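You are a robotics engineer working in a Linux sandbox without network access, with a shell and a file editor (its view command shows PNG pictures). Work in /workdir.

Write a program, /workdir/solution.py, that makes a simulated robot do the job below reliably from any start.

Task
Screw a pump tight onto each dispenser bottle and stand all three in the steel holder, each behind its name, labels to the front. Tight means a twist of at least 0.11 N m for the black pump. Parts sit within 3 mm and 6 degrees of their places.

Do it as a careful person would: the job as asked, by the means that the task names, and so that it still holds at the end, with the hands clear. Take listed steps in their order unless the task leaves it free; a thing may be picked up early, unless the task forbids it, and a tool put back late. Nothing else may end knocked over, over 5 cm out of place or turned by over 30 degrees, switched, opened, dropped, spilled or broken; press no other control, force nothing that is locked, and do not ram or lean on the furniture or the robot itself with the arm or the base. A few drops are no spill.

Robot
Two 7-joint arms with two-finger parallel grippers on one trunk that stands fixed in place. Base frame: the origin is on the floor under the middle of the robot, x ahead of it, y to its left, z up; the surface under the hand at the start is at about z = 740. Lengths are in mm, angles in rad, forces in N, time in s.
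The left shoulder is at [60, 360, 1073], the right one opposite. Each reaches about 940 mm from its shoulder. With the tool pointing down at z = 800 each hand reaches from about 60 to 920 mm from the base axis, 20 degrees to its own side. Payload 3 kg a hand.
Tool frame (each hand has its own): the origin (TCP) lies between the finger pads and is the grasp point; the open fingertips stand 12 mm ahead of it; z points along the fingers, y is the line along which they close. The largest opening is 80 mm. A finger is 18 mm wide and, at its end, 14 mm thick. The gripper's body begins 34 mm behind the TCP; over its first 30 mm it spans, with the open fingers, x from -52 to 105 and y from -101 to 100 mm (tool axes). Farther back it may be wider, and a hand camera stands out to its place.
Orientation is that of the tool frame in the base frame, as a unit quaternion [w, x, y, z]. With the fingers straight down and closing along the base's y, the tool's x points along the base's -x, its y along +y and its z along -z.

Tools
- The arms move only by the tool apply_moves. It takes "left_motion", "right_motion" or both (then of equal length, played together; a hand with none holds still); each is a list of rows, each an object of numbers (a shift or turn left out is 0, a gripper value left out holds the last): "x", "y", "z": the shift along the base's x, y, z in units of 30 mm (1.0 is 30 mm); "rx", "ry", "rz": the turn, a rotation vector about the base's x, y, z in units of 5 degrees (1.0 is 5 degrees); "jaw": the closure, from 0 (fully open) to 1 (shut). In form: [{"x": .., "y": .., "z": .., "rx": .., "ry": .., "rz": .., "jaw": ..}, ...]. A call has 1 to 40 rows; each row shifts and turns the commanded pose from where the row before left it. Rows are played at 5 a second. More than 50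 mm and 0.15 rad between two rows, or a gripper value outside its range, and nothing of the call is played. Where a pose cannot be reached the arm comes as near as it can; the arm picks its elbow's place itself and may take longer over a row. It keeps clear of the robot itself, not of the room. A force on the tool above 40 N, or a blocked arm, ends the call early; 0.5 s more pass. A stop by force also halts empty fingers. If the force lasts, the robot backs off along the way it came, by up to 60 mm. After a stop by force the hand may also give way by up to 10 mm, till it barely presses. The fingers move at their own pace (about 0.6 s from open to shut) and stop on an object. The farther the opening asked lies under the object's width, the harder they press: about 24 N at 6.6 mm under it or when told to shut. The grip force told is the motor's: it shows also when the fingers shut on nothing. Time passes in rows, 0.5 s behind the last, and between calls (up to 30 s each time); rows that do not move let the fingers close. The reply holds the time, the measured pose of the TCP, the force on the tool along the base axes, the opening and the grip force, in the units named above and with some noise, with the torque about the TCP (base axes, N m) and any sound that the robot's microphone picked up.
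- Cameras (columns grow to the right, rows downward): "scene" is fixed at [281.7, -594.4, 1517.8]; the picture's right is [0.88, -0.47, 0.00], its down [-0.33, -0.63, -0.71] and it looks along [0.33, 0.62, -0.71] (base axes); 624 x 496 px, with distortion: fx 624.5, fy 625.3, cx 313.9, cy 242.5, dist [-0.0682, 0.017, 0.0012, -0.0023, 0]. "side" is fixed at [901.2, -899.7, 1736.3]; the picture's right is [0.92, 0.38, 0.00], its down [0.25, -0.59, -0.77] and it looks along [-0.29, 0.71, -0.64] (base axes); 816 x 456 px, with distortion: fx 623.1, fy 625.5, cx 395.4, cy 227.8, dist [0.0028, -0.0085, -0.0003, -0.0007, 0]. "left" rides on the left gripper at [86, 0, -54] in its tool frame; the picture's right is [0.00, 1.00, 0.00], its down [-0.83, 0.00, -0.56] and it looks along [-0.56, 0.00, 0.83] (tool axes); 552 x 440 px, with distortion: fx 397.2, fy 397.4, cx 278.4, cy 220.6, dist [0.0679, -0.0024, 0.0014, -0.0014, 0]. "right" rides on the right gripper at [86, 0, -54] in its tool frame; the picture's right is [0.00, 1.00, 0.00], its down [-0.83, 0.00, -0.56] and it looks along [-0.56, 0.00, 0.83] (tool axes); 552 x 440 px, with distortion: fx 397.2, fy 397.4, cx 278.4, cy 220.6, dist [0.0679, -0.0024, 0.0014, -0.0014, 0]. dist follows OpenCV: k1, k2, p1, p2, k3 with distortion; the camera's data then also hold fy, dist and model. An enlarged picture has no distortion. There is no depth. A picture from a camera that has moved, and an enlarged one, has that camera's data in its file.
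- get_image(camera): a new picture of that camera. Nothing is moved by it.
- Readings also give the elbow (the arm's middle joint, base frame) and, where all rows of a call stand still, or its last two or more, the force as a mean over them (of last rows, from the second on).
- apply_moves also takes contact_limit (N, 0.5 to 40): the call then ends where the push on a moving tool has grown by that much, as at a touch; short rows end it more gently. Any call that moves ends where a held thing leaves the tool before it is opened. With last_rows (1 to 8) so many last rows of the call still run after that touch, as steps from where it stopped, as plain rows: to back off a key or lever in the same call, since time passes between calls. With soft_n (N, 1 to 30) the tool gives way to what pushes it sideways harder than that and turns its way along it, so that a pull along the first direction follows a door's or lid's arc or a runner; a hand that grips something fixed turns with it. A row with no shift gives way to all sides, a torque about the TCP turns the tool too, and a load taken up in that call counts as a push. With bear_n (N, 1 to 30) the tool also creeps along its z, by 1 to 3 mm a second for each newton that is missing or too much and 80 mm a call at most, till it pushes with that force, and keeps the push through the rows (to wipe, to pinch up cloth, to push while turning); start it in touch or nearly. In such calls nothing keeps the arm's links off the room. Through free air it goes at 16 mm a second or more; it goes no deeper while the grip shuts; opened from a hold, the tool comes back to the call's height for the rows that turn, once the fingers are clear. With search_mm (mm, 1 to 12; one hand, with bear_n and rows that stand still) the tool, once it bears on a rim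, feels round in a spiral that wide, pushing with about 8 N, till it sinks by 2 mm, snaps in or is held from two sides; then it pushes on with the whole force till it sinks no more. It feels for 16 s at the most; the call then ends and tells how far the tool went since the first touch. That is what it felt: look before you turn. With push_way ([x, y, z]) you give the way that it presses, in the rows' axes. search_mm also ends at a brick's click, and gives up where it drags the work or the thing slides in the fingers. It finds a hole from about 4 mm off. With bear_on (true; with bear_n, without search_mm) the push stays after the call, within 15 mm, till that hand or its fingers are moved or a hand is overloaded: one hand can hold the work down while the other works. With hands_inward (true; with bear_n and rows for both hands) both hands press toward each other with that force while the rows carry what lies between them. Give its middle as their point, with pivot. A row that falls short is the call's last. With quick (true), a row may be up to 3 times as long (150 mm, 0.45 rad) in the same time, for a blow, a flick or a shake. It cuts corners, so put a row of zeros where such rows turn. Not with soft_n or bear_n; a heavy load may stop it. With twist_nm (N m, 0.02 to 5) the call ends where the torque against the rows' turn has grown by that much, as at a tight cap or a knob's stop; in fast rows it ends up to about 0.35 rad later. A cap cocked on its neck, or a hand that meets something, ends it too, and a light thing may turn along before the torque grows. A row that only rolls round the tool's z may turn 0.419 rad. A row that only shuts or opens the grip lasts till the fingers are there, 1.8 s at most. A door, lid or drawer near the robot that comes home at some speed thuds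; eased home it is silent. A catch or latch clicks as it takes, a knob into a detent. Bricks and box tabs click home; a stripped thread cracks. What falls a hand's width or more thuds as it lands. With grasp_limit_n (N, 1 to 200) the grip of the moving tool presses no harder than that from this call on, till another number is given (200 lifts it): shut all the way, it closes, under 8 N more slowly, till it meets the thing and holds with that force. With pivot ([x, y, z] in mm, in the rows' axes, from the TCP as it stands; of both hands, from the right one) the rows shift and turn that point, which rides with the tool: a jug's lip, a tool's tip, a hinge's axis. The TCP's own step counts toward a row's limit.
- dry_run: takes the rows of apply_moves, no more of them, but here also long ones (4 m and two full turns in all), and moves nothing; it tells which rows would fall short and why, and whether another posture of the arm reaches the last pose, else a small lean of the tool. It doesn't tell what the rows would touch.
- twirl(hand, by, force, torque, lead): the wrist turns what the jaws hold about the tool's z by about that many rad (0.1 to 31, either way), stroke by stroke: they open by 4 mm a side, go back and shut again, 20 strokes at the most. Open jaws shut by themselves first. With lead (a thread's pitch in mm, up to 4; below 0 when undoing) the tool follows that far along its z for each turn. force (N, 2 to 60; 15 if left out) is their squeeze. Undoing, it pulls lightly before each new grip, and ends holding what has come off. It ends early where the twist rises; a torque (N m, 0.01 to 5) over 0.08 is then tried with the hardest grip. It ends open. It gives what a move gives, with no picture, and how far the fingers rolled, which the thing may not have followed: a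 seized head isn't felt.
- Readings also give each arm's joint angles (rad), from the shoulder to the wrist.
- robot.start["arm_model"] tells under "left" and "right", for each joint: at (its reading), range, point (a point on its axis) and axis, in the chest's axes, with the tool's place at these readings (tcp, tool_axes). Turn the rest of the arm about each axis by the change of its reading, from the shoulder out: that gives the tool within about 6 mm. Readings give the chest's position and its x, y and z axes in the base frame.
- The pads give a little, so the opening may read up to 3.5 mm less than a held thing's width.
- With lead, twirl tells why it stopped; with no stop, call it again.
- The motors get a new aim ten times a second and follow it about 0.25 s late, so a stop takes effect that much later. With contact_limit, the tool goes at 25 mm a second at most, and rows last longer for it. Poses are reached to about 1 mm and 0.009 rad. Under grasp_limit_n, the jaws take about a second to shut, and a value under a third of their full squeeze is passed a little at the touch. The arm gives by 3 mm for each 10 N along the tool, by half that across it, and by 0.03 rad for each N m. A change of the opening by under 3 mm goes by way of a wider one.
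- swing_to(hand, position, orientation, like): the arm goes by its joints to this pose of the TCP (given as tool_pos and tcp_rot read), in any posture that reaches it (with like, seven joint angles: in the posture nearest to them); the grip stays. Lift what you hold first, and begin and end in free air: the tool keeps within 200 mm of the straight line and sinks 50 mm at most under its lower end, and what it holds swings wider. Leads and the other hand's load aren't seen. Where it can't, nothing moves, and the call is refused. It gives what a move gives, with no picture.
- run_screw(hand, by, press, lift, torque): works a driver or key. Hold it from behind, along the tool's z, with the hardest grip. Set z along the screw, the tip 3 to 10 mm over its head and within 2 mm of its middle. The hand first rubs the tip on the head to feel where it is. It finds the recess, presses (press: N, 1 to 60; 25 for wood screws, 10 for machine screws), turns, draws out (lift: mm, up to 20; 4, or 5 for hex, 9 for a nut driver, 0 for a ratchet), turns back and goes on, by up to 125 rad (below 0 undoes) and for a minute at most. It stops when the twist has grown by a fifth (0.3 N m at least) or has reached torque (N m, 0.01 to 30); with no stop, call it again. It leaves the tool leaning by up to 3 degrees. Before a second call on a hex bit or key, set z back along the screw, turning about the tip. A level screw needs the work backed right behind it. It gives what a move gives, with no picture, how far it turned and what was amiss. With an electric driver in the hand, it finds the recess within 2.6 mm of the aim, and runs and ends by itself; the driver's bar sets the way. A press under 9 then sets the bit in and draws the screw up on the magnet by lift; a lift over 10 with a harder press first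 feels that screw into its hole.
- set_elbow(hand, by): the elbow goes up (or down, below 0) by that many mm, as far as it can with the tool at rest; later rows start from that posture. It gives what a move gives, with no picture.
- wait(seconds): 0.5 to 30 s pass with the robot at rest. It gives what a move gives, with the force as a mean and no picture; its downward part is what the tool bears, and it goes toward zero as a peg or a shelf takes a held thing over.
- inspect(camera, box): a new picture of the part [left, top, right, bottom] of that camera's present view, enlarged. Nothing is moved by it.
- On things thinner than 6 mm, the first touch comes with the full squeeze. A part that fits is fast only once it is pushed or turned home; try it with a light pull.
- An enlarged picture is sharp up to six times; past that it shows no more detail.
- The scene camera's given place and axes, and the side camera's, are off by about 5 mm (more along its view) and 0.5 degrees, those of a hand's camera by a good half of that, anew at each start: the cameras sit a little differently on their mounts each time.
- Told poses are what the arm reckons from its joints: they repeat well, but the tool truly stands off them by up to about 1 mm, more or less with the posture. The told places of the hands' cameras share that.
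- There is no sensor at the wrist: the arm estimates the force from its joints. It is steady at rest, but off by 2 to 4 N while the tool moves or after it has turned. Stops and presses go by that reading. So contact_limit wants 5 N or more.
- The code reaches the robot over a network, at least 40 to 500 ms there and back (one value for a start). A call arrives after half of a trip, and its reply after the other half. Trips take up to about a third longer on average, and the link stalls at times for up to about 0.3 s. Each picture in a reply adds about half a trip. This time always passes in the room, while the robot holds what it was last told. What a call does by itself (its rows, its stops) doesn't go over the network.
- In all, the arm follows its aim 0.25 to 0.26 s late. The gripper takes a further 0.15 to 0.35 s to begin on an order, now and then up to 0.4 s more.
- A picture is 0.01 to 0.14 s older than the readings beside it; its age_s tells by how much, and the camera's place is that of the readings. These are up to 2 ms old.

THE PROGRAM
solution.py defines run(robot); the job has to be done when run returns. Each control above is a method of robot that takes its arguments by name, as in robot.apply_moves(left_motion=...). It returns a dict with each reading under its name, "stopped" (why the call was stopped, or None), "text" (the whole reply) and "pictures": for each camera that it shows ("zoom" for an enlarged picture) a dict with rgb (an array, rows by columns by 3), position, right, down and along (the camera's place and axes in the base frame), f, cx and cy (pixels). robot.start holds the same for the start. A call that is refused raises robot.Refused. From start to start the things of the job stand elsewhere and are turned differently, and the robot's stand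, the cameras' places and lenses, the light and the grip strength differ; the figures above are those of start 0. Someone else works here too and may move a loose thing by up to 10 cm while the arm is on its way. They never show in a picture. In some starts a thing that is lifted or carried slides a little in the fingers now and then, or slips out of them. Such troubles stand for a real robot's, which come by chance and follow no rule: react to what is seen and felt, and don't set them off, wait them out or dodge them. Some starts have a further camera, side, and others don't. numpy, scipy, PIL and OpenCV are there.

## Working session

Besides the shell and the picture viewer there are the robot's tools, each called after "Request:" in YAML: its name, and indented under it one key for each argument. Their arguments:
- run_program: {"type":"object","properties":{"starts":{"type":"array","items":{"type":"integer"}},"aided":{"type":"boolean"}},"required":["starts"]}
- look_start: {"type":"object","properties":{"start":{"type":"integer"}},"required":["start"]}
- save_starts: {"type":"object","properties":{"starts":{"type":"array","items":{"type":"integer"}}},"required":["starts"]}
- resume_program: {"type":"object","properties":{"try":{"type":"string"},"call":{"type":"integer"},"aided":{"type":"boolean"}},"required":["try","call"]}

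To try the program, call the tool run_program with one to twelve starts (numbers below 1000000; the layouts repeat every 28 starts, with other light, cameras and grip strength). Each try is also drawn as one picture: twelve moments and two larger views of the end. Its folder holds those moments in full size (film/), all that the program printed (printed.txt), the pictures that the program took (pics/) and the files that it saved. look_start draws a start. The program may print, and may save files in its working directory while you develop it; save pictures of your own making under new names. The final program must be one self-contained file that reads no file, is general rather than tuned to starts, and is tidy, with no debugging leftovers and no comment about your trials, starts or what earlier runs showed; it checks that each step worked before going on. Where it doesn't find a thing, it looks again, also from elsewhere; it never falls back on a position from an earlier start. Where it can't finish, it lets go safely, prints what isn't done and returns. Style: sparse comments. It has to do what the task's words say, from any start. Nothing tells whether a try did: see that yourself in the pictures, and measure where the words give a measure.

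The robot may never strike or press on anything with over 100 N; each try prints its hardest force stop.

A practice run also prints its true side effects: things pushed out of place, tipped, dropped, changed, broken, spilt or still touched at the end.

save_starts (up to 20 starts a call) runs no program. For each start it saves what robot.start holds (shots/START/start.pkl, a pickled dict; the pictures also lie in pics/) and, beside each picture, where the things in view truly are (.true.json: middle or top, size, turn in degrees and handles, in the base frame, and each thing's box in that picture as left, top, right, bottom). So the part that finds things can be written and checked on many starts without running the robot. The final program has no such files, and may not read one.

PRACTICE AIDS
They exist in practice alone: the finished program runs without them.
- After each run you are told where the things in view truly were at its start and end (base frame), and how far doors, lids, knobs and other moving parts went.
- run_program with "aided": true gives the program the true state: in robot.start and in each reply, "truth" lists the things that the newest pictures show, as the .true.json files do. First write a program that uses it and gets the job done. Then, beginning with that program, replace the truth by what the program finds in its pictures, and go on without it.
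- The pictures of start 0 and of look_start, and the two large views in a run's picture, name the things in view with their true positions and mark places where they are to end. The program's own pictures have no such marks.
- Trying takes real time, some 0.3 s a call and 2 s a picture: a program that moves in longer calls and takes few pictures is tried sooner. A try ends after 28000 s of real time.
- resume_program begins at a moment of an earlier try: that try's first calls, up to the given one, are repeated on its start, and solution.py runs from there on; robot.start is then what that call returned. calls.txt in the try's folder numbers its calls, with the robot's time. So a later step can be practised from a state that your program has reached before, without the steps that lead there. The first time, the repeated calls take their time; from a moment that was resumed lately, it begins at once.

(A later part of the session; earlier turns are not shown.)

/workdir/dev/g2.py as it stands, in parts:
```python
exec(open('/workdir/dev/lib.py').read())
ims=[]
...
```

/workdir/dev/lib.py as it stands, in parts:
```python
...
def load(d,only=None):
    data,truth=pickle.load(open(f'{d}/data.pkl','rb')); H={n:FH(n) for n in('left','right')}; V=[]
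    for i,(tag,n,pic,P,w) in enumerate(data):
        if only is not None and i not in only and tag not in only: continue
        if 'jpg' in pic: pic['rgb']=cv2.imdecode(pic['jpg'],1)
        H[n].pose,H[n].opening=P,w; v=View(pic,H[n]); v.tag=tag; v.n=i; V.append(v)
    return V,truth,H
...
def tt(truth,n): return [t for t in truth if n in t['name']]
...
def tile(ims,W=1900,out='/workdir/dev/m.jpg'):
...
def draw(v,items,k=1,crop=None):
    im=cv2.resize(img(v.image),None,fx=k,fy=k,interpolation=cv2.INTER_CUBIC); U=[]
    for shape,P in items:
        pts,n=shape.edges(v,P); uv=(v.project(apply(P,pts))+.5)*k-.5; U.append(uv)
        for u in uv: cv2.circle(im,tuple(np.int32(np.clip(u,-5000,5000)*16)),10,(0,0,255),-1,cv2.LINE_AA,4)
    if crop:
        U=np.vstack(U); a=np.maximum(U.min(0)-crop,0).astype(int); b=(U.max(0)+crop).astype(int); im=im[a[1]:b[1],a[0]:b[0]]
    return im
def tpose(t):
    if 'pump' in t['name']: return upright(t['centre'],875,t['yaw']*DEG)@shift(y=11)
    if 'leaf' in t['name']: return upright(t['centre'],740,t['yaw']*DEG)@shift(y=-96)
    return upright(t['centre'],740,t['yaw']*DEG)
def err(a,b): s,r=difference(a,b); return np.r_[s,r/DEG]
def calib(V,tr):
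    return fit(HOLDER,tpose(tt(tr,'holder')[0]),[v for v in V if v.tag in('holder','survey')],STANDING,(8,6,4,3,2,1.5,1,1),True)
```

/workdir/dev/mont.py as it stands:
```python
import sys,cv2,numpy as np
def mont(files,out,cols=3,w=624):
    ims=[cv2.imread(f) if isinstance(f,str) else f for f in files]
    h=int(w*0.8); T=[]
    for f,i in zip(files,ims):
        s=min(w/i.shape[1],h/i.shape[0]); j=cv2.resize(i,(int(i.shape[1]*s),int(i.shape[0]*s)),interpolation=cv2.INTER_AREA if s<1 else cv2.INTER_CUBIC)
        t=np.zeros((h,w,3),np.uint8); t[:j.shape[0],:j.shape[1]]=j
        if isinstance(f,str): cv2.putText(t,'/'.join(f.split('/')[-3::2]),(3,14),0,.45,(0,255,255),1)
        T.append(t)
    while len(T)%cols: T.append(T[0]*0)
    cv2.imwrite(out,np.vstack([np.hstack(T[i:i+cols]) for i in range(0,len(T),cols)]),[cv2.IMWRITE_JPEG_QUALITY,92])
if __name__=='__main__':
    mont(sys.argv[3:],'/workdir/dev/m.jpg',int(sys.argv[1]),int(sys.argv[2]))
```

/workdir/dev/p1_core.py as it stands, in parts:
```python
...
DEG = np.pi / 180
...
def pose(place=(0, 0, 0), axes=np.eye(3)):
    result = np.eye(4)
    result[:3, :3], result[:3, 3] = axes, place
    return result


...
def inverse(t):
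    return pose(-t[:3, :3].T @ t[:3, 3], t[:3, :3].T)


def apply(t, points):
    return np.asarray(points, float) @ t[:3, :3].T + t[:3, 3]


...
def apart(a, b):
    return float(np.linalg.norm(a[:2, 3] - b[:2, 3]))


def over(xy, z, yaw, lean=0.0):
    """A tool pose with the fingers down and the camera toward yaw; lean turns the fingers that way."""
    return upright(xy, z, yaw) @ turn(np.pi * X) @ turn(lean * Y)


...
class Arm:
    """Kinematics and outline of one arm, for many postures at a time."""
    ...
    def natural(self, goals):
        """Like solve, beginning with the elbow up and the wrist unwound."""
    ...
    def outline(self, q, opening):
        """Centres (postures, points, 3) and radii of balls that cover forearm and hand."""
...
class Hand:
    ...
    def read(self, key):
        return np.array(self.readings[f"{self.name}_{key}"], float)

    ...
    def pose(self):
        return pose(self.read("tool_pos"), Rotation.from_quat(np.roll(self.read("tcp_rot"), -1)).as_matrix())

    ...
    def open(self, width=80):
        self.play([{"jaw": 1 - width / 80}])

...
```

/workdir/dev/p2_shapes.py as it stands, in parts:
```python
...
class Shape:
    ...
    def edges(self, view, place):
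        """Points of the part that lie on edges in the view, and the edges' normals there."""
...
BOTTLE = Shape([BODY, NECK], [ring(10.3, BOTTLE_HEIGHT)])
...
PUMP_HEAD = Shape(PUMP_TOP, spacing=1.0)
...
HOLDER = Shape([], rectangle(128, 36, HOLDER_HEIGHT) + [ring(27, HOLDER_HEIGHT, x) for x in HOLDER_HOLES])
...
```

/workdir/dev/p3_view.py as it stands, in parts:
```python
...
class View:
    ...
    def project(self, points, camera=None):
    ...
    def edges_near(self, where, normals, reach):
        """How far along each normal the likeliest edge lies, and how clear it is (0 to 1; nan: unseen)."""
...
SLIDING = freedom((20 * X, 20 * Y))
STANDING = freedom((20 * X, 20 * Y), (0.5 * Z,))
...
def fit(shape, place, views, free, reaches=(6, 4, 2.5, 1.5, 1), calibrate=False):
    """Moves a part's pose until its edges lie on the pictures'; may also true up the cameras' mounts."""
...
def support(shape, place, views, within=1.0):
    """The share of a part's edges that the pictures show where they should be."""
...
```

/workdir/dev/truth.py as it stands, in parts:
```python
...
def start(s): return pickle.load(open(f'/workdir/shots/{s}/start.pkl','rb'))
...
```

Request:
run_program:
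  starts: [29,30,34,35,38,39,40,43,47,49,54,55]
  aided: true

```text
start 29: the program ran to its end; ended at 134 s after 67 calls; force stops 0; side effects: none; picture: runs/017_start29/film.png
truly, at the start (base frame, mm): steel bottle holder middle [643.0, 67.0, 762.0], turned 50.0 degrees; shampoo dispenser bottle middle [545.0, 233.0, 816.0], turned 4.0 degrees; conditioner dispenser bottle middle [574.0, 419.0, 816.0], turned -168.0 degrees; shower gel dispenser bottle middle [430.0, 384.0, 816.0], turned -119.0 degrees; black pump middle [396.0, -111.0, 834.0], turned -77.0 degrees; black pump middle [400.0, -171.0, 834.0], turned -102.0 degrees; black pump middle [403.0, -240.0, 834.0], turned -82.0 degrees; white draining rack middle [411.0, -173.0, 807.0], turned -87.0 degrees
truly, at the end (base frame, mm): steel bottle holder middle [643.0, 67.0, 762.0], turned 50.0 degrees; shampoo dispenser bottle middle [545.0, 233.0, 816.0], turned 4.0 degrees; conditioner dispenser bottle middle [574.0, 419.0, 816.0], turned -168.0 degrees; shower gel dispenser bottle middle [430.0, 384.0, 816.0], turned -119.0 degrees; black pump middle [396.0, -111.0, 834.0], turned -77.0 degrees; black pump middle [400.0, -171.0, 834.0], turned -102.0 degrees; black pump middle [403.0, -240.0, 834.0], turned -82.0 degrees; white draining rack middle [411.0, -173.0, 807.0], turned -87.0 degrees

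start 30: the program ran to its end; ended at 151 s after 73 calls; force stops 0; side effects: none; picture: runs/017_start30/film.png
truly, at the start (base frame, mm): steel bottle holder middle [531.0, 8.0, 762.0], turned 59.0 degrees; shampoo dispenser bottle middle [589.0, 230.0, 816.0], turned -60.0 degrees; conditioner dispenser bottle middle [657.0, 317.0, 816.0], turned 78.0 degrees; shower gel dispenser bottle middle [447.0, 323.0, 816.0], turned 149.0 degrees; black pump middle [464.0, -188.0, 834.0], turned -88.0 degrees; black pump middle [456.0, -247.0, 834.0], turned -113.0 degrees; black pump middle [426.0, -382.0, 756.0], turned 174.0 degrees; white draining rack middle [466.0, -252.0, 807.0], turned -98.0 degrees; leaflet middle [834.0, -51.0, 873.0], turned -99.0 degrees
truly, at the end (base frame, mm): steel bottle holder middle [531.0, 8.0, 762.0], turned 59.0 degrees; shampoo dispenser bottle middle [589.0, 230.0, 816.0], turned -60.0 degrees; conditioner dispenser bottle middle [657.0, 317.0, 816.0], turned 78.0 degrees; shower gel dispenser bottle middle [447.0, 323.0, 816.0], turned 149.0 degrees; black pump middle [464.0, -188.0, 834.0], turned -88.0 degrees; black pump middle [456.0, -247.0, 834.0], turned -113.0 degrees; black pump middle [426.0, -382.0, 756.0], turned 174.0 degrees; white draining rack middle [466.0, -252.0, 807.0], turned -98.0 degrees

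start 34: the program ran to its end; ended at 129 s after 67 calls; force stops 0; side effects: none; picture: runs/017_start34/film.png
truly, at the start (base frame, mm): steel bottle holder middle [606.0, 140.0, 762.0], turned -88.0 degrees; shampoo dispenser bottle middle [557.0, 343.0, 816.0], turned 127.0 degrees; conditioner dispenser bottle middle [713.0, 500.0, 816.0], turned -118.0 degrees; shower gel dispenser bottle middle [542.0, 482.0, 816.0], turned -144.0 degrees; black pump middle [479.0, 18.0, 834.0], turned -114.0 degrees; black pump middle [446.0, -33.0, 834.0], turned -139.0 degrees; black pump middle [408.0, -90.0, 834.0], turned -119.0 degrees; white draining rack middle [453.0, -41.0, 807.0], turned -124.0 degrees
truly, at the end (base frame, mm): steel bottle holder middle [606.0, 140.0, 762.0], turned -88.0 degrees; shampoo dispenser bottle middle [557.0, 343.0, 816.0], turned 127.0 degrees; conditioner dispenser bottle middle [713.0, 500.0, 816.0], turned -118.0 degrees; shower gel dispenser bottle middle [542.0, 482.0, 816.0], turned -144.0 degrees; black pump middle [479.0, 18.0, 834.0], turned -114.0 degrees; black pump middle [446.0, -33.0, 834.0], turned -139.0 degrees; black pump middle [408.0, -90.0, 834.0], turned -119.0 degrees

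start 35: the program ran to its end; ended at 138 s after 73 calls; force stops 0; side effects: none; picture: runs/017_start35/film.png
truly, at the start (base frame, mm): steel bottle holder middle [464.0, 25.0, 762.0], turned 0.0 degrees; shampoo dispenser bottle middle [492.0, 169.0, 816.0], turned -70.0 degrees; conditioner dispenser bottle middle [616.0, 301.0, 816.0], turned -71.0 degrees; shower gel dispenser bottle middle [388.0, 288.0, 816.0], turned -54.0 degrees; black pump middle [489.0, -206.0, 834.0], turned -89.0 degrees; black pump middle [480.0, -265.0, 834.0], turned -114.0 degrees; black pump middle [484.0, -389.0, 754.0], turned 116.0 degrees; white draining rack middle [490.0, -270.0, 807.0], turned -99.0 degrees; leaflet middle [803.0, 152.0, 873.0], turned -88.0 degrees
truly, at the end (base frame, mm): steel bottle holder middle [464.0, 25.0, 762.0], turned 0.0 degrees; shampoo dispenser bottle middle [492.0, 169.0, 816.0], turned -70.0 degrees; conditioner dispenser bottle middle [616.0, 301.0, 816.0], turned -71.0 degrees; shower gel dispenser bottle middle [388.0, 288.0, 816.0], turned -54.0 degrees; black pump middle [489.0, -206.0, 834.0], turned -89.0 degrees; black pump middle [480.0, -265.0, 834.0], turned -114.0 degrees; black pump middle [484.0, -389.0, 754.0], turned 116.0 degrees; white draining rack middle [490.0, -270.0, 807.0], turned -99.0 degrees

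start 38: the program ran to its end; ended at 109 s after 59 calls; force stops 0; side effects: none; picture: runs/017_start38/film.png
truly, at the start (base frame, mm): steel bottle holder middle [421.0, 33.0, 762.0], turned -140.0 degrees; shampoo dispenser bottle middle [456.0, 198.0, 816.0], turned 52.0 degrees; conditioner dispenser bottle middle [607.0, 384.0, 816.0], turned -155.0 degrees; shower gel dispenser bottle middle [302.0, 431.0, 816.0], turned -18.0 degrees; black pump middle [384.0, -175.0, 834.0], turned -70.0 degrees; black pump middle [394.0, -235.0, 834.0], turned -95.0 degrees; black pump middle [406.0, -302.0, 834.0], turned -75.0 degrees; leaflet middle [769.0, 90.0, 873.0], turned -89.0 degrees; white draining rack middle [405.0, -236.0, 807.0], turned -80.0 degrees
truly, at the end (base frame, mm): steel bottle holder middle [421.0, 33.0, 762.0], turned -140.0 degrees; shampoo dispenser bottle middle [456.0, 198.0, 816.0], turned 52.0 degrees; conditioner dispenser bottle middle [607.0, 384.0, 816.0], turned -155.0 degrees; shower gel dispenser bottle middle [302.0, 431.0, 816.0], turned -18.0 degrees; black pump middle [384.0, -175.0, 834.0], turned -70.0 degrees; black pump middle [394.0, -235.0, 834.0], turned -95.0 degrees; black pump middle [406.0, -302.0, 834.0], turned -75.0 degrees; white draining rack middle [405.0, -236.0, 807.0], turned -80.0 degrees

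start 39: the program ran to its end; ended at 123 s after 65 calls; force stops 0; side effects: none; picture: runs/017_start39/film.png
truly, at the start (base frame, mm): steel bottle holder middle [497.0, -32.0, 762.0], turned 17.0 degrees; shampoo dispenser bottle middle [531.0, 182.0, 816.0], turned 21.0 degrees; conditioner dispenser bottle middle [447.0, 253.0, 816.0], turned 60.0 degrees; shower gel dispenser bottle middle [323.0, 244.0, 816.0], turned 10.0 degrees; black pump middle [514.0, -269.0, 752.0], turned 133.0 degrees; black pump middle [478.0, -398.0, 834.0], turned -119.0 degrees; black pump middle [460.0, -464.0, 834.0], turned -99.0 degrees; white draining rack middle [487.0, -403.0, 807.0], turned -104.0 degrees
truly, at the end (base frame, mm): steel bottle holder middle [497.0, -32.0, 762.0], turned 17.0 degrees; shampoo dispenser bottle middle [531.0, 182.0, 816.0], turned 21.0 degrees; conditioner dispenser bottle middle [447.0, 253.0, 816.0], turned 60.0 degrees; shower gel dispenser bottle middle [323.0, 244.0, 816.0], turned 10.0 degrees; black pump middle [514.0, -269.0, 752.0], turned 133.0 degrees; black pump middle [478.0, -398.0, 834.0], turned -119.0 degrees; black pump middle [460.0, -464.0, 834.0], turned -99.0 degrees; white draining rack middle [487.0, -403.0, 807.0], turned -104.0 degrees

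start 40: the program ran to its end; ended at 161 s after 73 calls; force stops 0; side effects: none; picture: runs/017_start40/film.png
truly, at the start (base frame, mm): steel bottle holder middle [678.0, 156.0, 762.0], turned -117.0 degrees; shampoo dispenser bottle middle [542.0, 218.0, 816.0], turned -83.0 degrees; conditioner dispenser bottle middle [770.0, 368.0, 816.0], turned -142.0 degrees; shower gel dispenser bottle middle [675.0, 427.0, 816.0], turned -92.0 degrees; black pump middle [631.0, -47.0, 752.0], turned 96.0 degrees; black pump middle [678.0, -246.0, 834.0], turned -68.0 degrees; black pump middle [719.0, -301.0, 834.0], turned -48.0 degrees; white draining rack middle [688.0, -242.0, 807.0], turned -53.0 degrees
truly, at the end (base frame, mm): steel bottle holder middle [678.0, 156.0, 762.0], turned -117.0 degrees; shampoo dispenser bottle middle [542.0, 218.0, 816.0], turned -83.0 degrees; conditioner dispenser bottle middle [770.0, 368.0, 816.0], turned -142.0 degrees; shower gel dispenser bottle middle [675.0, 427.0, 816.0], turned -92.0 degrees; black pump middle [631.0, -47.0, 752.0], turned 96.0 degrees; black pump middle [678.0, -246.0, 834.0], turned -68.0 degrees; black pump middle [719.0, -301.0, 834.0], turned -48.0 degrees

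start 43: the program ran to its end; ended at 151 s after 73 calls; force stops 0; side effects: none; picture: runs/017_start43/film.png
truly, at the start (base frame, mm): steel bottle holder middle [521.0, 20.0, 762.0], turned 152.0 degrees; shampoo dispenser bottle middle [484.0, 258.0, 816.0], turned 52.0 degrees; conditioner dispenser bottle middle [551.0, 436.0, 816.0], turned 178.0 degrees; shower gel dispenser bottle middle [475.0, 428.0, 816.0], turned -85.0 degrees; black pump middle [331.0, -151.0, 834.0], turned -56.0 degrees; black pump middle [356.0, -206.0, 834.0], turned -81.0 degrees; black pump middle [408.0, -348.0, 752.0], turned 109.0 degrees; white draining rack middle [367.0, -204.0, 807.0], turned -66.0 degrees; leaflet middle [811.0, 113.0, 873.0], turned -89.0 degrees
truly, at the end (base frame, mm): steel bottle holder middle [521.0, 20.0, 762.0], turned 152.0 degrees; shampoo dispenser bottle middle [484.0, 258.0, 816.0], turned 52.0 degrees; conditioner dispenser bottle middle [551.0, 436.0, 816.0], turned 178.0 degrees; shower gel dispenser bottle middle [475.0, 428.0, 816.0], turned -85.0 degrees; black pump middle [331.0, -151.0, 834.0], turned -56.0 degrees; black pump middle [356.0, -206.0, 834.0], turned -81.0 degrees; black pump middle [408.0, -348.0, 752.0], turned 109.0 degrees; white draining rack middle [367.0, -204.0, 807.0], turned -66.0 degrees

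start 47: the program ran to its end; ended at 139 s after 73 calls; force stops 0; side effects: none; picture: runs/017_start47/film.png
truly, at the start (base frame, mm): steel bottle holder middle [680.0, 2.0, 762.0], turned -28.0 degrees; shampoo dispenser bottle middle [644.0, 213.0, 816.0], turned -49.0 degrees; conditioner dispenser bottle middle [797.0, 359.0, 816.0], turned -137.0 degrees; shower gel dispenser bottle middle [642.0, 416.0, 816.0], turned -80.0 degrees; black pump middle [674.0, -189.0, 834.0], turned -44.0 degrees; black pump middle [709.0, -237.0, 834.0], turned -69.0 degrees; black pump middle [620.0, -420.0, 752.0], turned 85.0 degrees; white draining rack middle [720.0, -233.0, 807.0], turned -54.0 degrees
truly, at the end (base frame, mm): steel bottle holder middle [680.0, 2.0, 762.0], turned -28.0 degrees; shampoo dispenser bottle middle [644.0, 213.0, 816.0], turned -49.0 degrees; conditioner dispenser bottle middle [797.0, 359.0, 816.0], turned -137.0 degrees; shower gel dispenser bottle middle [642.0, 416.0, 816.0], turned -80.0 degrees; black pump middle [674.0, -189.0, 834.0], turned -44.0 degrees; black pump middle [709.0, -237.0, 834.0], turned -69.0 degrees; black pump middle [620.0, -420.0, 752.0], turned 85.0 degrees

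start 49: the program ran to its end; ended at 147 s after 73 calls; force stops 0; side effects: none; picture: runs/017_start49/film.png
truly, at the start (base frame, mm): steel bottle holder middle [665.0, 237.0, 762.0], turned 0.0 degrees; shampoo dispenser bottle middle [664.0, 333.0, 816.0], turned -67.0 degrees; conditioner dispenser bottle middle [744.0, 489.0, 816.0], turned -101.0 degrees; shower gel dispenser bottle middle [541.0, 388.0, 816.0], turned 22.0 degrees; black pump middle [653.0, 103.0, 752.0], turned -78.0 degrees; black pump middle [601.0, -49.0, 834.0], turned -124.0 degrees; black pump middle [578.0, -113.0, 834.0], turned -104.0 degrees; white draining rack middle [610.0, -55.0, 807.0], turned -109.0 degrees
truly, at the end (base frame, mm): steel bottle holder middle [665.0, 237.0, 762.0], turned 0.0 degrees; shampoo dispenser bottle middle [664.0, 333.0, 816.0], turned -67.0 degrees; conditioner dispenser bottle middle [744.0, 489.0, 816.0], turned -101.0 degrees; shower gel dispenser bottle middle [541.0, 388.0, 816.0], turned 22.0 degrees; black pump middle [653.0, 103.0, 752.0], turned -78.0 degrees; black pump middle [601.0, -49.0, 834.0], turned -124.0 degrees; black pump middle [578.0, -113.0, 834.0], turned -104.0 degrees

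start 54: the program ran to its end; ended at 141 s after 73 calls; force stops 0; side effects: none; picture: runs/017_start54/film.png
truly, at the start (base frame, mm): steel bottle holder middle [576.0, 217.0, 762.0], turned 176.0 degrees; shampoo dispenser bottle middle [431.0, 313.0, 816.0], turned -100.0 degrees; conditioner dispenser bottle middle [643.0, 466.0, 816.0], turned -158.0 degrees; shower gel dispenser bottle middle [448.0, 439.0, 816.0], turned 42.0 degrees; black pump middle [470.0, 111.0, 753.0], turned 79.0 degrees; black pump middle [500.0, -13.0, 834.0], turned -91.0 degrees; black pump middle [516.0, -80.0, 834.0], turned -71.0 degrees; white draining rack middle [511.0, -13.0, 807.0], turned -76.0 degrees
truly, at the end (base frame, mm): steel bottle holder middle [576.0, 217.0, 762.0], turned 176.0 degrees; shampoo dispenser bottle middle [431.0, 313.0, 816.0], turned -100.0 degrees; conditioner dispenser bottle middle [643.0, 466.0, 816.0], turned -158.0 degrees; shower gel dispenser bottle middle [448.0, 439.0, 816.0], turned 42.0 degrees; black pump middle [470.0, 111.0, 753.0], turned 79.0 degrees; black pump middle [500.0, -13.0, 834.0], turned -91.0 degrees; black pump middle [516.0, -80.0, 834.0], turned -71.0 degrees

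start 55: the program ran to its end; ended at 122 s after 59 calls; force stops 0; side effects: none; picture: runs/017_start55/film.png
truly, at the start (base frame, mm): steel bottle holder middle [493.0, 32.0, 762.0], turned 136.0 degrees; shampoo dispenser bottle middle [466.0, 195.0, 816.0], turned 17.0 degrees; conditioner dispenser bottle middle [492.0, 415.0, 816.0], turned -87.0 degrees; shower gel dispenser bottle middle [318.0, 416.0, 816.0], turned 165.0 degrees; black pump middle [523.0, -171.0, 834.0], turned -114.0 degrees; black pump middle [489.0, -222.0, 834.0], turned -139.0 degrees; black pump middle [451.0, -278.0, 834.0], turned -119.0 degrees; white draining rack middle [497.0, -230.0, 807.0], turned -124.0 degrees; leaflet middle [779.0, -29.0, 873.0], turned -83.0 degrees
truly, at the end (base frame, mm): steel bottle holder middle [493.0, 32.0, 762.0], turned 136.0 degrees; shampoo dispenser bottle middle [466.0, 195.0, 816.0], turned 17.0 degrees; conditioner dispenser bottle middle [492.0, 415.0, 816.0], turned -87.0 degrees; shower gel dispenser bottle middle [318.0, 416.0, 816.0], turned 165.0 degrees; black pump middle [523.0, -171.0, 834.0], turned -114.0 degrees; black pump middle [489.0, -222.0, 834.0], turned -139.0 degrees; black pump middle [451.0, -278.0, 834.0], turned -119.0 degrees; white draining rack middle [497.0, -230.0, 807.0], turned -124.0 degrees
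```

```bash
cd /workdir; cat runs/017_*/log.txt | sort | uniq -c | sort -rn | head; cat > dev/g3.py <<'E'
exec(open('/workdir/dev/lib.py').read())
import collections
res={'b':collections.defaultdict(list),'p':collections.defaultdict(list),'h':collections.defaultdict(list)}
def collect(k,shape,P,vs,key):
    for v in vs:
        pts,n=shape.edges(v,P); w=apply(P,pts); sc=v.focal[0]/apply(inverse(v.camera),w)[:,2]
        o,c=v.edges_near(v.project(w),n,max(1.2*sc.mean(),2))
        for p,a,b in zip(pts,o/sc,c):
            if b>.5: res[k][key(p)].append(a)
ims=[]
for d in sorted(glob.glob('runs/017_*')):
    V,tr,H=load(d); P=calib(V,tr); m1=[err(np.eye(4),H[n].mount) for n in H]
    collect('h',HOLDER,P,[v for v in V if v.tag=='holder'],lambda p:'x' if abs(p[0])>127.9 else 'y' if abs(p[1])>35 else 'r')
    o=''
    for t in tt(tr,'dispenser'):
        vs=[v for v in V if v.tag==t['name']]
        if not vs: continue
        P0=tpose(t); P=fit(BOTTLE,P0,vs,SLIDING); o+=f' {err(P0,P)[:2].round(1)}{support(BOTTLE,P,vs):.2f}'
        collect('b',BOTTLE,P,vs,lambda p:int(p[2]//3*3) if p[2]>112 or p[2]<6 else 50)
        if d.endswith('t35'): ims.append(draw(vs[1],[(BOTTLE,P)],1.1))
    vs=[v for v in V if v.tag=='pump']; P0=min([tpose(t) for t in tt(tr,'pump')],key=lambda p:apart(p,vs[0].tool)); P=fit(PUMP_HEAD,P0,vs,STANDING)
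    o+=f' P{err(P0,P)[[0,1,5]].round(1)}{support(PUMP_HEAD,P,vs):.2f}'
    collect('p',PUMP_HEAD,P,vs,lambda p:(0,int(p[2]//3*3)) if p[1]>-16.5 else (1,int(-p[1]//4*4)))
    if d.endswith('t35'): ims+=[draw(v,[(PUMP_HEAD,P)],1.1) for v in vs[:3]]
    print(d[9:],m1[0],m1[1],o)
for k in res: print(k,{a:(round(float(np.median(b)),2),len(b)) for a,b in sorted(res[k].items())})
tile(ims)
E
python dev/g3.py
```

```text
     96 True
      3 no 1.45
      3 no 0
      3 no -2.9
      3 no -1.45
      1       #51 t=99.0 apply_moves stopped: stopped in row 9 (left hand): the arm was blocked (forearm on something outside); the commanded pose is now th ['the left forearm leant on something, up to 27 N']
      1       #10 t=17.8 apply_moves stopped: stopped in row 12 (left hand): the arm was blocked; the commanded pose is now the measured one ['the left forearm leant on something, up to 34 N']
start29 [-1.2   1.    1.25 -0.09  0.45  0.12] [ 0.07  0.25  1.44 -0.05 -0.02  0.23]  [ 0.4 -0.5]0.86 [ 0.5 -0.5]0.83 [ 0.5 -0.2]0.84 P[0.3 0.7 2.1]0.55
start30 [ 2.01  0.57  3.09  0.16 -0.13 -0.25] [-0.18  1.25 -3.62 -0.25  0.08 -0.01]  [0.2 1.1]0.52 [-0.6  1.6]0.59 [-1.3  0. ]0.56 P[-0.6  1.1 -0.4]0.57
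start34 [ 2.    1.89  0.43  0.04 -0.26 -0.02] [ 1.13  0.54 -1.99 -0.15  0.15 -0.42]  [-1.7  1.4]0.48 [-1.7  0.9]0.45 [-1.8  1.2]0.51 P[ 0.5 -1.5 -1. ]0.60
start35 [-4.05  0.17 -0.12  0.18  0.13  0.03] [ 3.28  1.21 -1.46 -0.06 -0.46 -0.01]  [-0.1  0.4]0.87 [-0.6  0.1]0.86 [0.  0.8]0.85 P[-1.4  2.3  5.2]0.46
start38 [-3.06 -0.07 -3.66 -0.13 -0.04  0.17] [ 1.78  0.78  2.2  -0.16 -0.24  0.03]  [ 0.2 -0.3]0.86 [-0.3 -0.3]0.83 P[ 0.7 -0.7 -0.8]0.70
start39 [-2.07 -0.2  -0.25  0.21  0.14  0.19] [ 0.21  2.76  0.05 -0.07  0.22 -0.15]  [ 0.7 -0.6]0.87 [ 0.4 -0.6]0.80 P[-0.5 -0.4 -0.4]0.63
start40 [-1.42 -0.49 -1.37 -0.04 -0.07  0.08] [-0.41 -0.67 -6.42  0.15  0.68 -0.45]  [ 0.6 -0.3]0.87 [0.5 0.2]0.84 [ 0.5 -0.7]0.83 P[ 0.3 -1.   1. ]0.71
start43 [ 0.81 -1.54  0.55 -0.08  0.08 -0.29] [ 1.09  3.27 -0.99  0.35 -0.46 -0.12]  [-0.4 -0.7]0.88 [ 0.3 -1.3]0.86 [ 0.4 -0.8]0.85 P[-1.3 -1.5  3.7]0.39
start47 [ 0.13 -2.02 -4.92  0.4   0.03 -0.39] [ 0.12  4.57  0.51  0.    0.14 -0.13]  [ 0.1 -0.2]0.84 [0.5 0.4]0.83 [0.3 0.1]0.82 P[-0.2  1.1 -0.2]0.52
start49 [ 2.32 -0.38  3.74 -0.06 -0.1   0.05] [ 1.03  2.91 -5.12 -0.49 -0.08 -0.45]  [-0.1 -0.1]0.85 [-0.2  0.4]0.83 [-0.6  0.3]0.84 P[-1.5 -0.4 -4.5]0.61
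start54 [ 0.13 -0.56 -2.28 -0.25 -0.31 -0.02] [-0.22  0.   -8.47 -0.07  0.05 -0.2 ]  [-0.9  1. ]0.89 [-1.4  1.5]0.85 [-1.1  0.6]0.87 P[0.  0.  1.9]0.62
start55 [ 0.69 -0.18 -2.22 -0.14 -0.17 -0.04] [-1.05  0.81  0.23  0.45  0.51 -0.22]  [ 0.3 -0.3]0.86 [-0.2 -0.3]0.82 P[-0.2 -0.9 -4.3]0.49
b {3: (-0.02, 3588), 50: (0.05, 10473), 111: (-0.03, 220), 114: (-0.05, 256), 117: (-0.1, 1125), 120: (0.08, 312), 123: (0.34, 2264), 126: (0.45, 2), 147: (-0.82, 1), 150: (0.1, 7936)}
p {(0, 0): (-0.46, 1715), (0, 3): (-0.35, 252), (0, 6): (-0.34, 247), (0, 9): (-0.35, 250), (0, 12): (-0.34, 250), (0, 15): (-0.27, 232), (0, 18): (-0.7, 654), (0, 30): (-0.62, 26), (0, 33): (-0.47, 228), (0, 36): (-0.41, 214), (0, 39): (-0.2, 307), (0, 42): (0.25, 1683), (1, 16): (-0.08, 171), (1, 20): (-0.13, 230), (1, 24): (-0.16, 235), (1, 28): (-0.07, 221), (1, 32): (-0.03, 207), (1, 36): (-0.13, 170)}
h {'r': (0.08, 8560), 'x': (-0.07, 1156), 'y': (-0.01, 5806)}
```

View /workdir/dev/m.jpg

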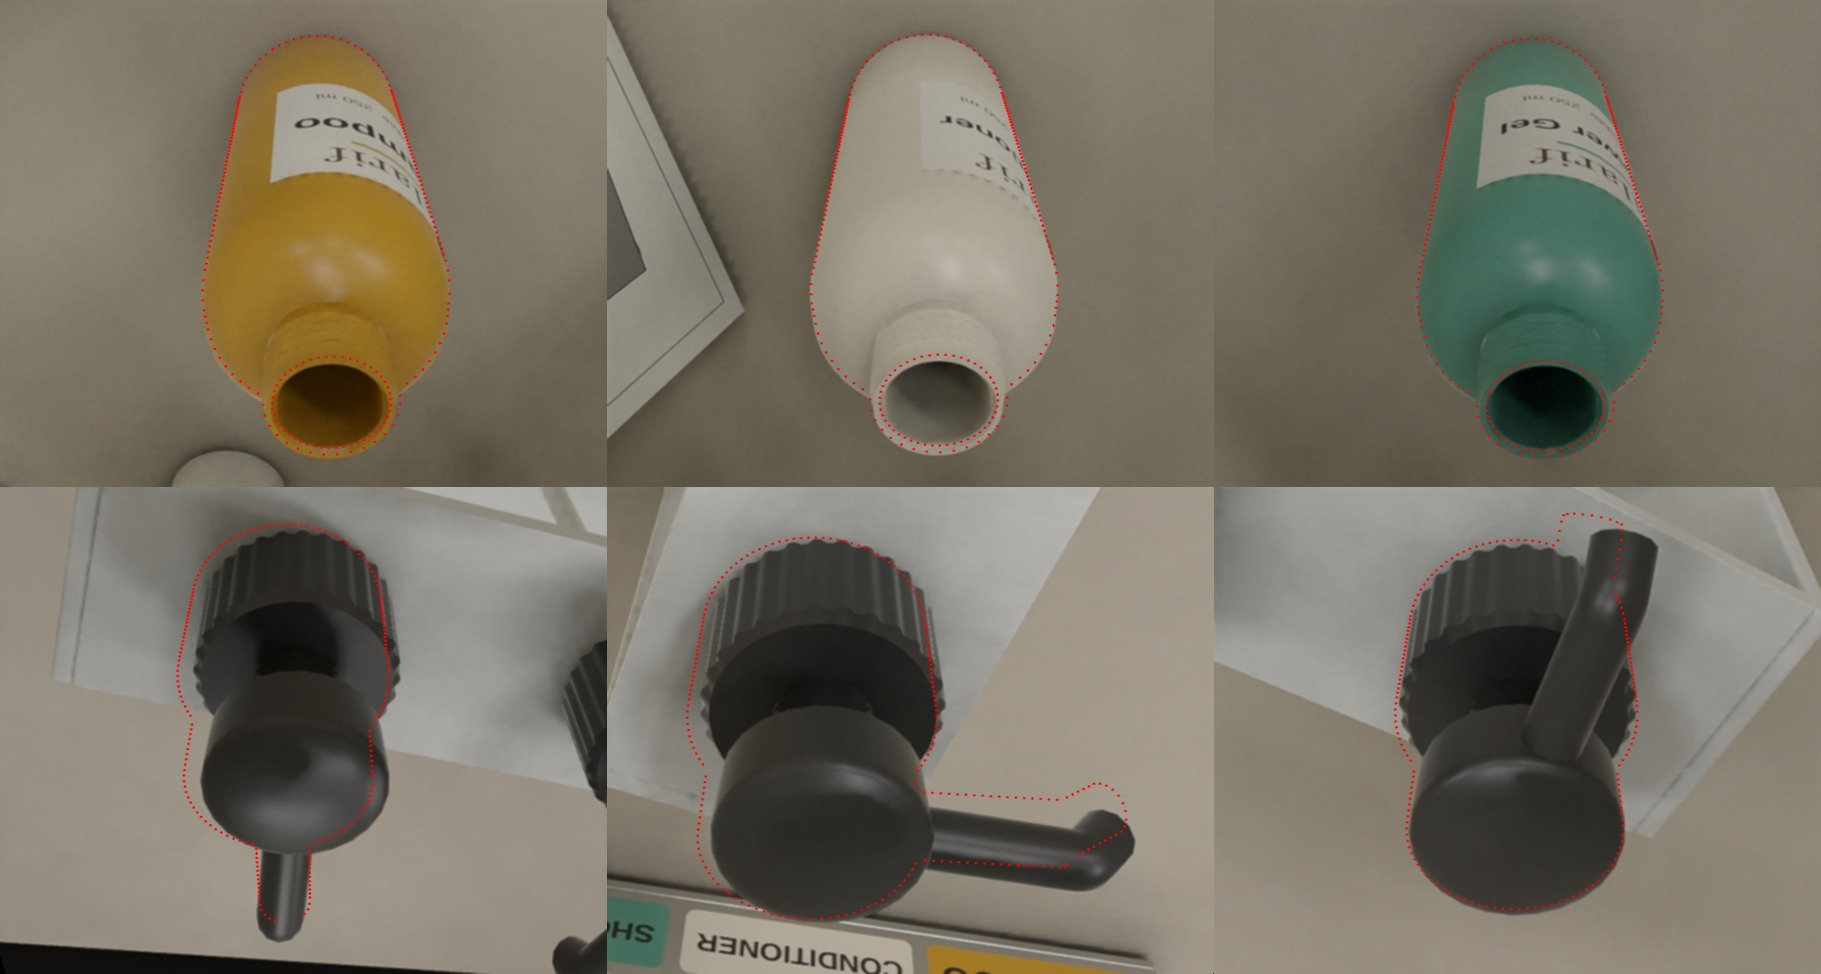

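```bash
cd /workdir; grep -l leant runs/017_*/log.txt; for f in $(grep -l leant runs/017_*/log.txt); do d=$(dirname $f); grep leant $f | cut -c1-40; done; sed -n '8,12p;50,53p' runs/017_start55/calls.txt | cut -c1-200; ls runs/017_start55/film | head -20; python dev/mont.py 3 630 shots/11/pics/*side.png shots/27/pics/*side.png shots/10/pics/*side.png shots/11/pics/*scene.png shots/27/pics/*scene.png shots/2/pics/*scene.png
```

```text
runs/017_start30/log.txt
runs/017_start49/log.txt
      #10 t=17.8 apply_moves stopped: st
      #51 t=99.0 apply_moves stopped: st
8 13.2 s apply_moves
9 13.6 s get_image
10 16.9 s apply_moves
11 18.6 s apply_moves
12 18.9 s get_image
50 105.7 s apply_moves
51 106.0 s inspect
52 109.3 s apply_moves
53 109.7 s inspect
00_0s.png
01_13s.png
02_19s.png
03_31s.png
04_45s.png
05_54s.png
06_73s.png
07_80s.png
08_91s.png
09_106s.png
10_113s.png
11_122s.png
```

View /workdir/dev/m.jpg

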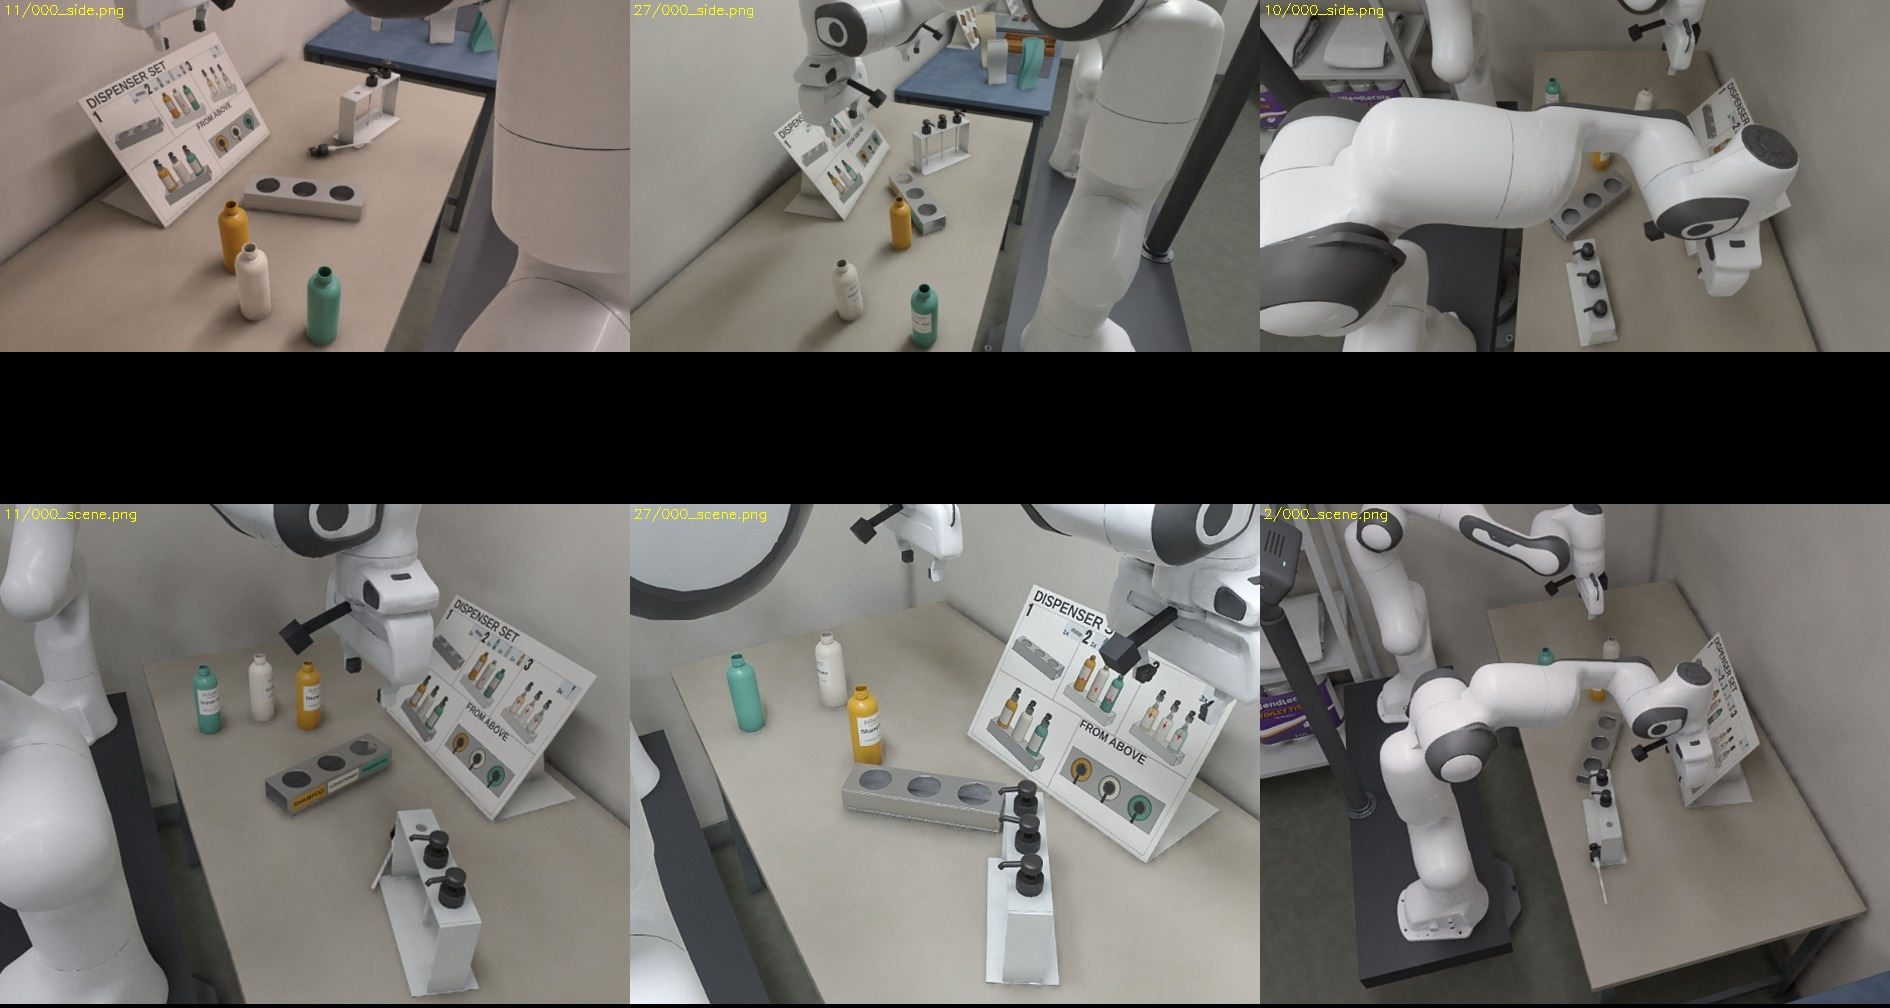

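```bash
cd /workdir; sed -n '9,11p' runs/017_start30/calls.txt; sed -n '50,52p' runs/017_start49/calls.txt; ls runs/017_start30/film runs/017_start49/film | tr '\n' ' '; python dev/mont.py 3 630 runs/017_start30/film/02* runs/017_start30/film/03* runs/017_start30/pics/000_s*.png runs/017_start49/film/08* runs/017_start49/pics/000_s*.png; cat > dev/g4.py <<'E'
exec(open('/workdir/dev/lib.py').read())
d=pickle.load(open('shots/0/start.pkl','rb'))
A=Arm(d['arm_model']['left'],pose(d['chest position']),1)
for G in (over((330,400),1170,np.pi),over((380,450),1150,np.pi),over((450,370),1195,np.pi,24*DEG),over((450,60),1195,np.pi,24*DEG),over((480,380),1150,np.pi),over((302,431),940,np.pi),over((392,359),1121,np.pi)):
    q,s=A.natural(G); c,r=A.outline(q,80); print(G[:3,3],q,c[0,0])
E
python dev/g4.py
```

```text
9 13.7 s get_image
10 17.8 s apply_moves
11 20.1 s apply_moves
50 95.8 s apply_moves
51 99.0 s apply_moves
52 103.7 s apply_moves
runs/017_start30/film: 00_0s.png 01_11s.png 02_23s.png 03_29s.png 04_43s.png 05_61s.png 06_81s.png 07_100s.png 08_117s.png 09_124s.png 10_140s.png 11_151s.png  runs/017_start49/film: 00_0s.png 01_11s.png 02_24s.png 03_29s.png 04_42s.png 05_57s.png 06_75s.png 07_94s.png 08_110s.png 09_118s.png 10_133s.png 11_147s.png [ 330.  400. 1170.] [[-0.15 -0.93 -0.    2.59 -0.    1.49 -0.15]] [-142.42  329.82 1327.54]
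[ 380.  450. 1150.] [[-0.27 -0.73 -0.    2.53 -0.    1.34 -0.27]] [ -82.68  319.72 1364.  ]
[ 450.  370. 1195.] [[-0.02 -0.25 -0.    1.98 -0.01  1.83 -0.02]] [  61.71  359.9  1399.52]
[ 450.   60. 1195.] [[0.54 0.01 0.01 1.7  0.22 1.78 0.56]] [ 133.59  314.06 1387.78]
[ 480.  380. 1150.] [[-0.05 -0.44 -0.    2.31 -0.    1.26 -0.05]] [   1.59  357.07 1394.26]
[302. 431. 940.] [[-0.29 -0.83 -0.    3.04 -0.    0.83 -0.29]] [-109.92  310.04 1347.41]
[ 392.  359. 1121.] [[ 0.   -0.72 -0.    2.6  -0.    1.27  0.  ]] [ -87.02  360.26 1364.61]
```

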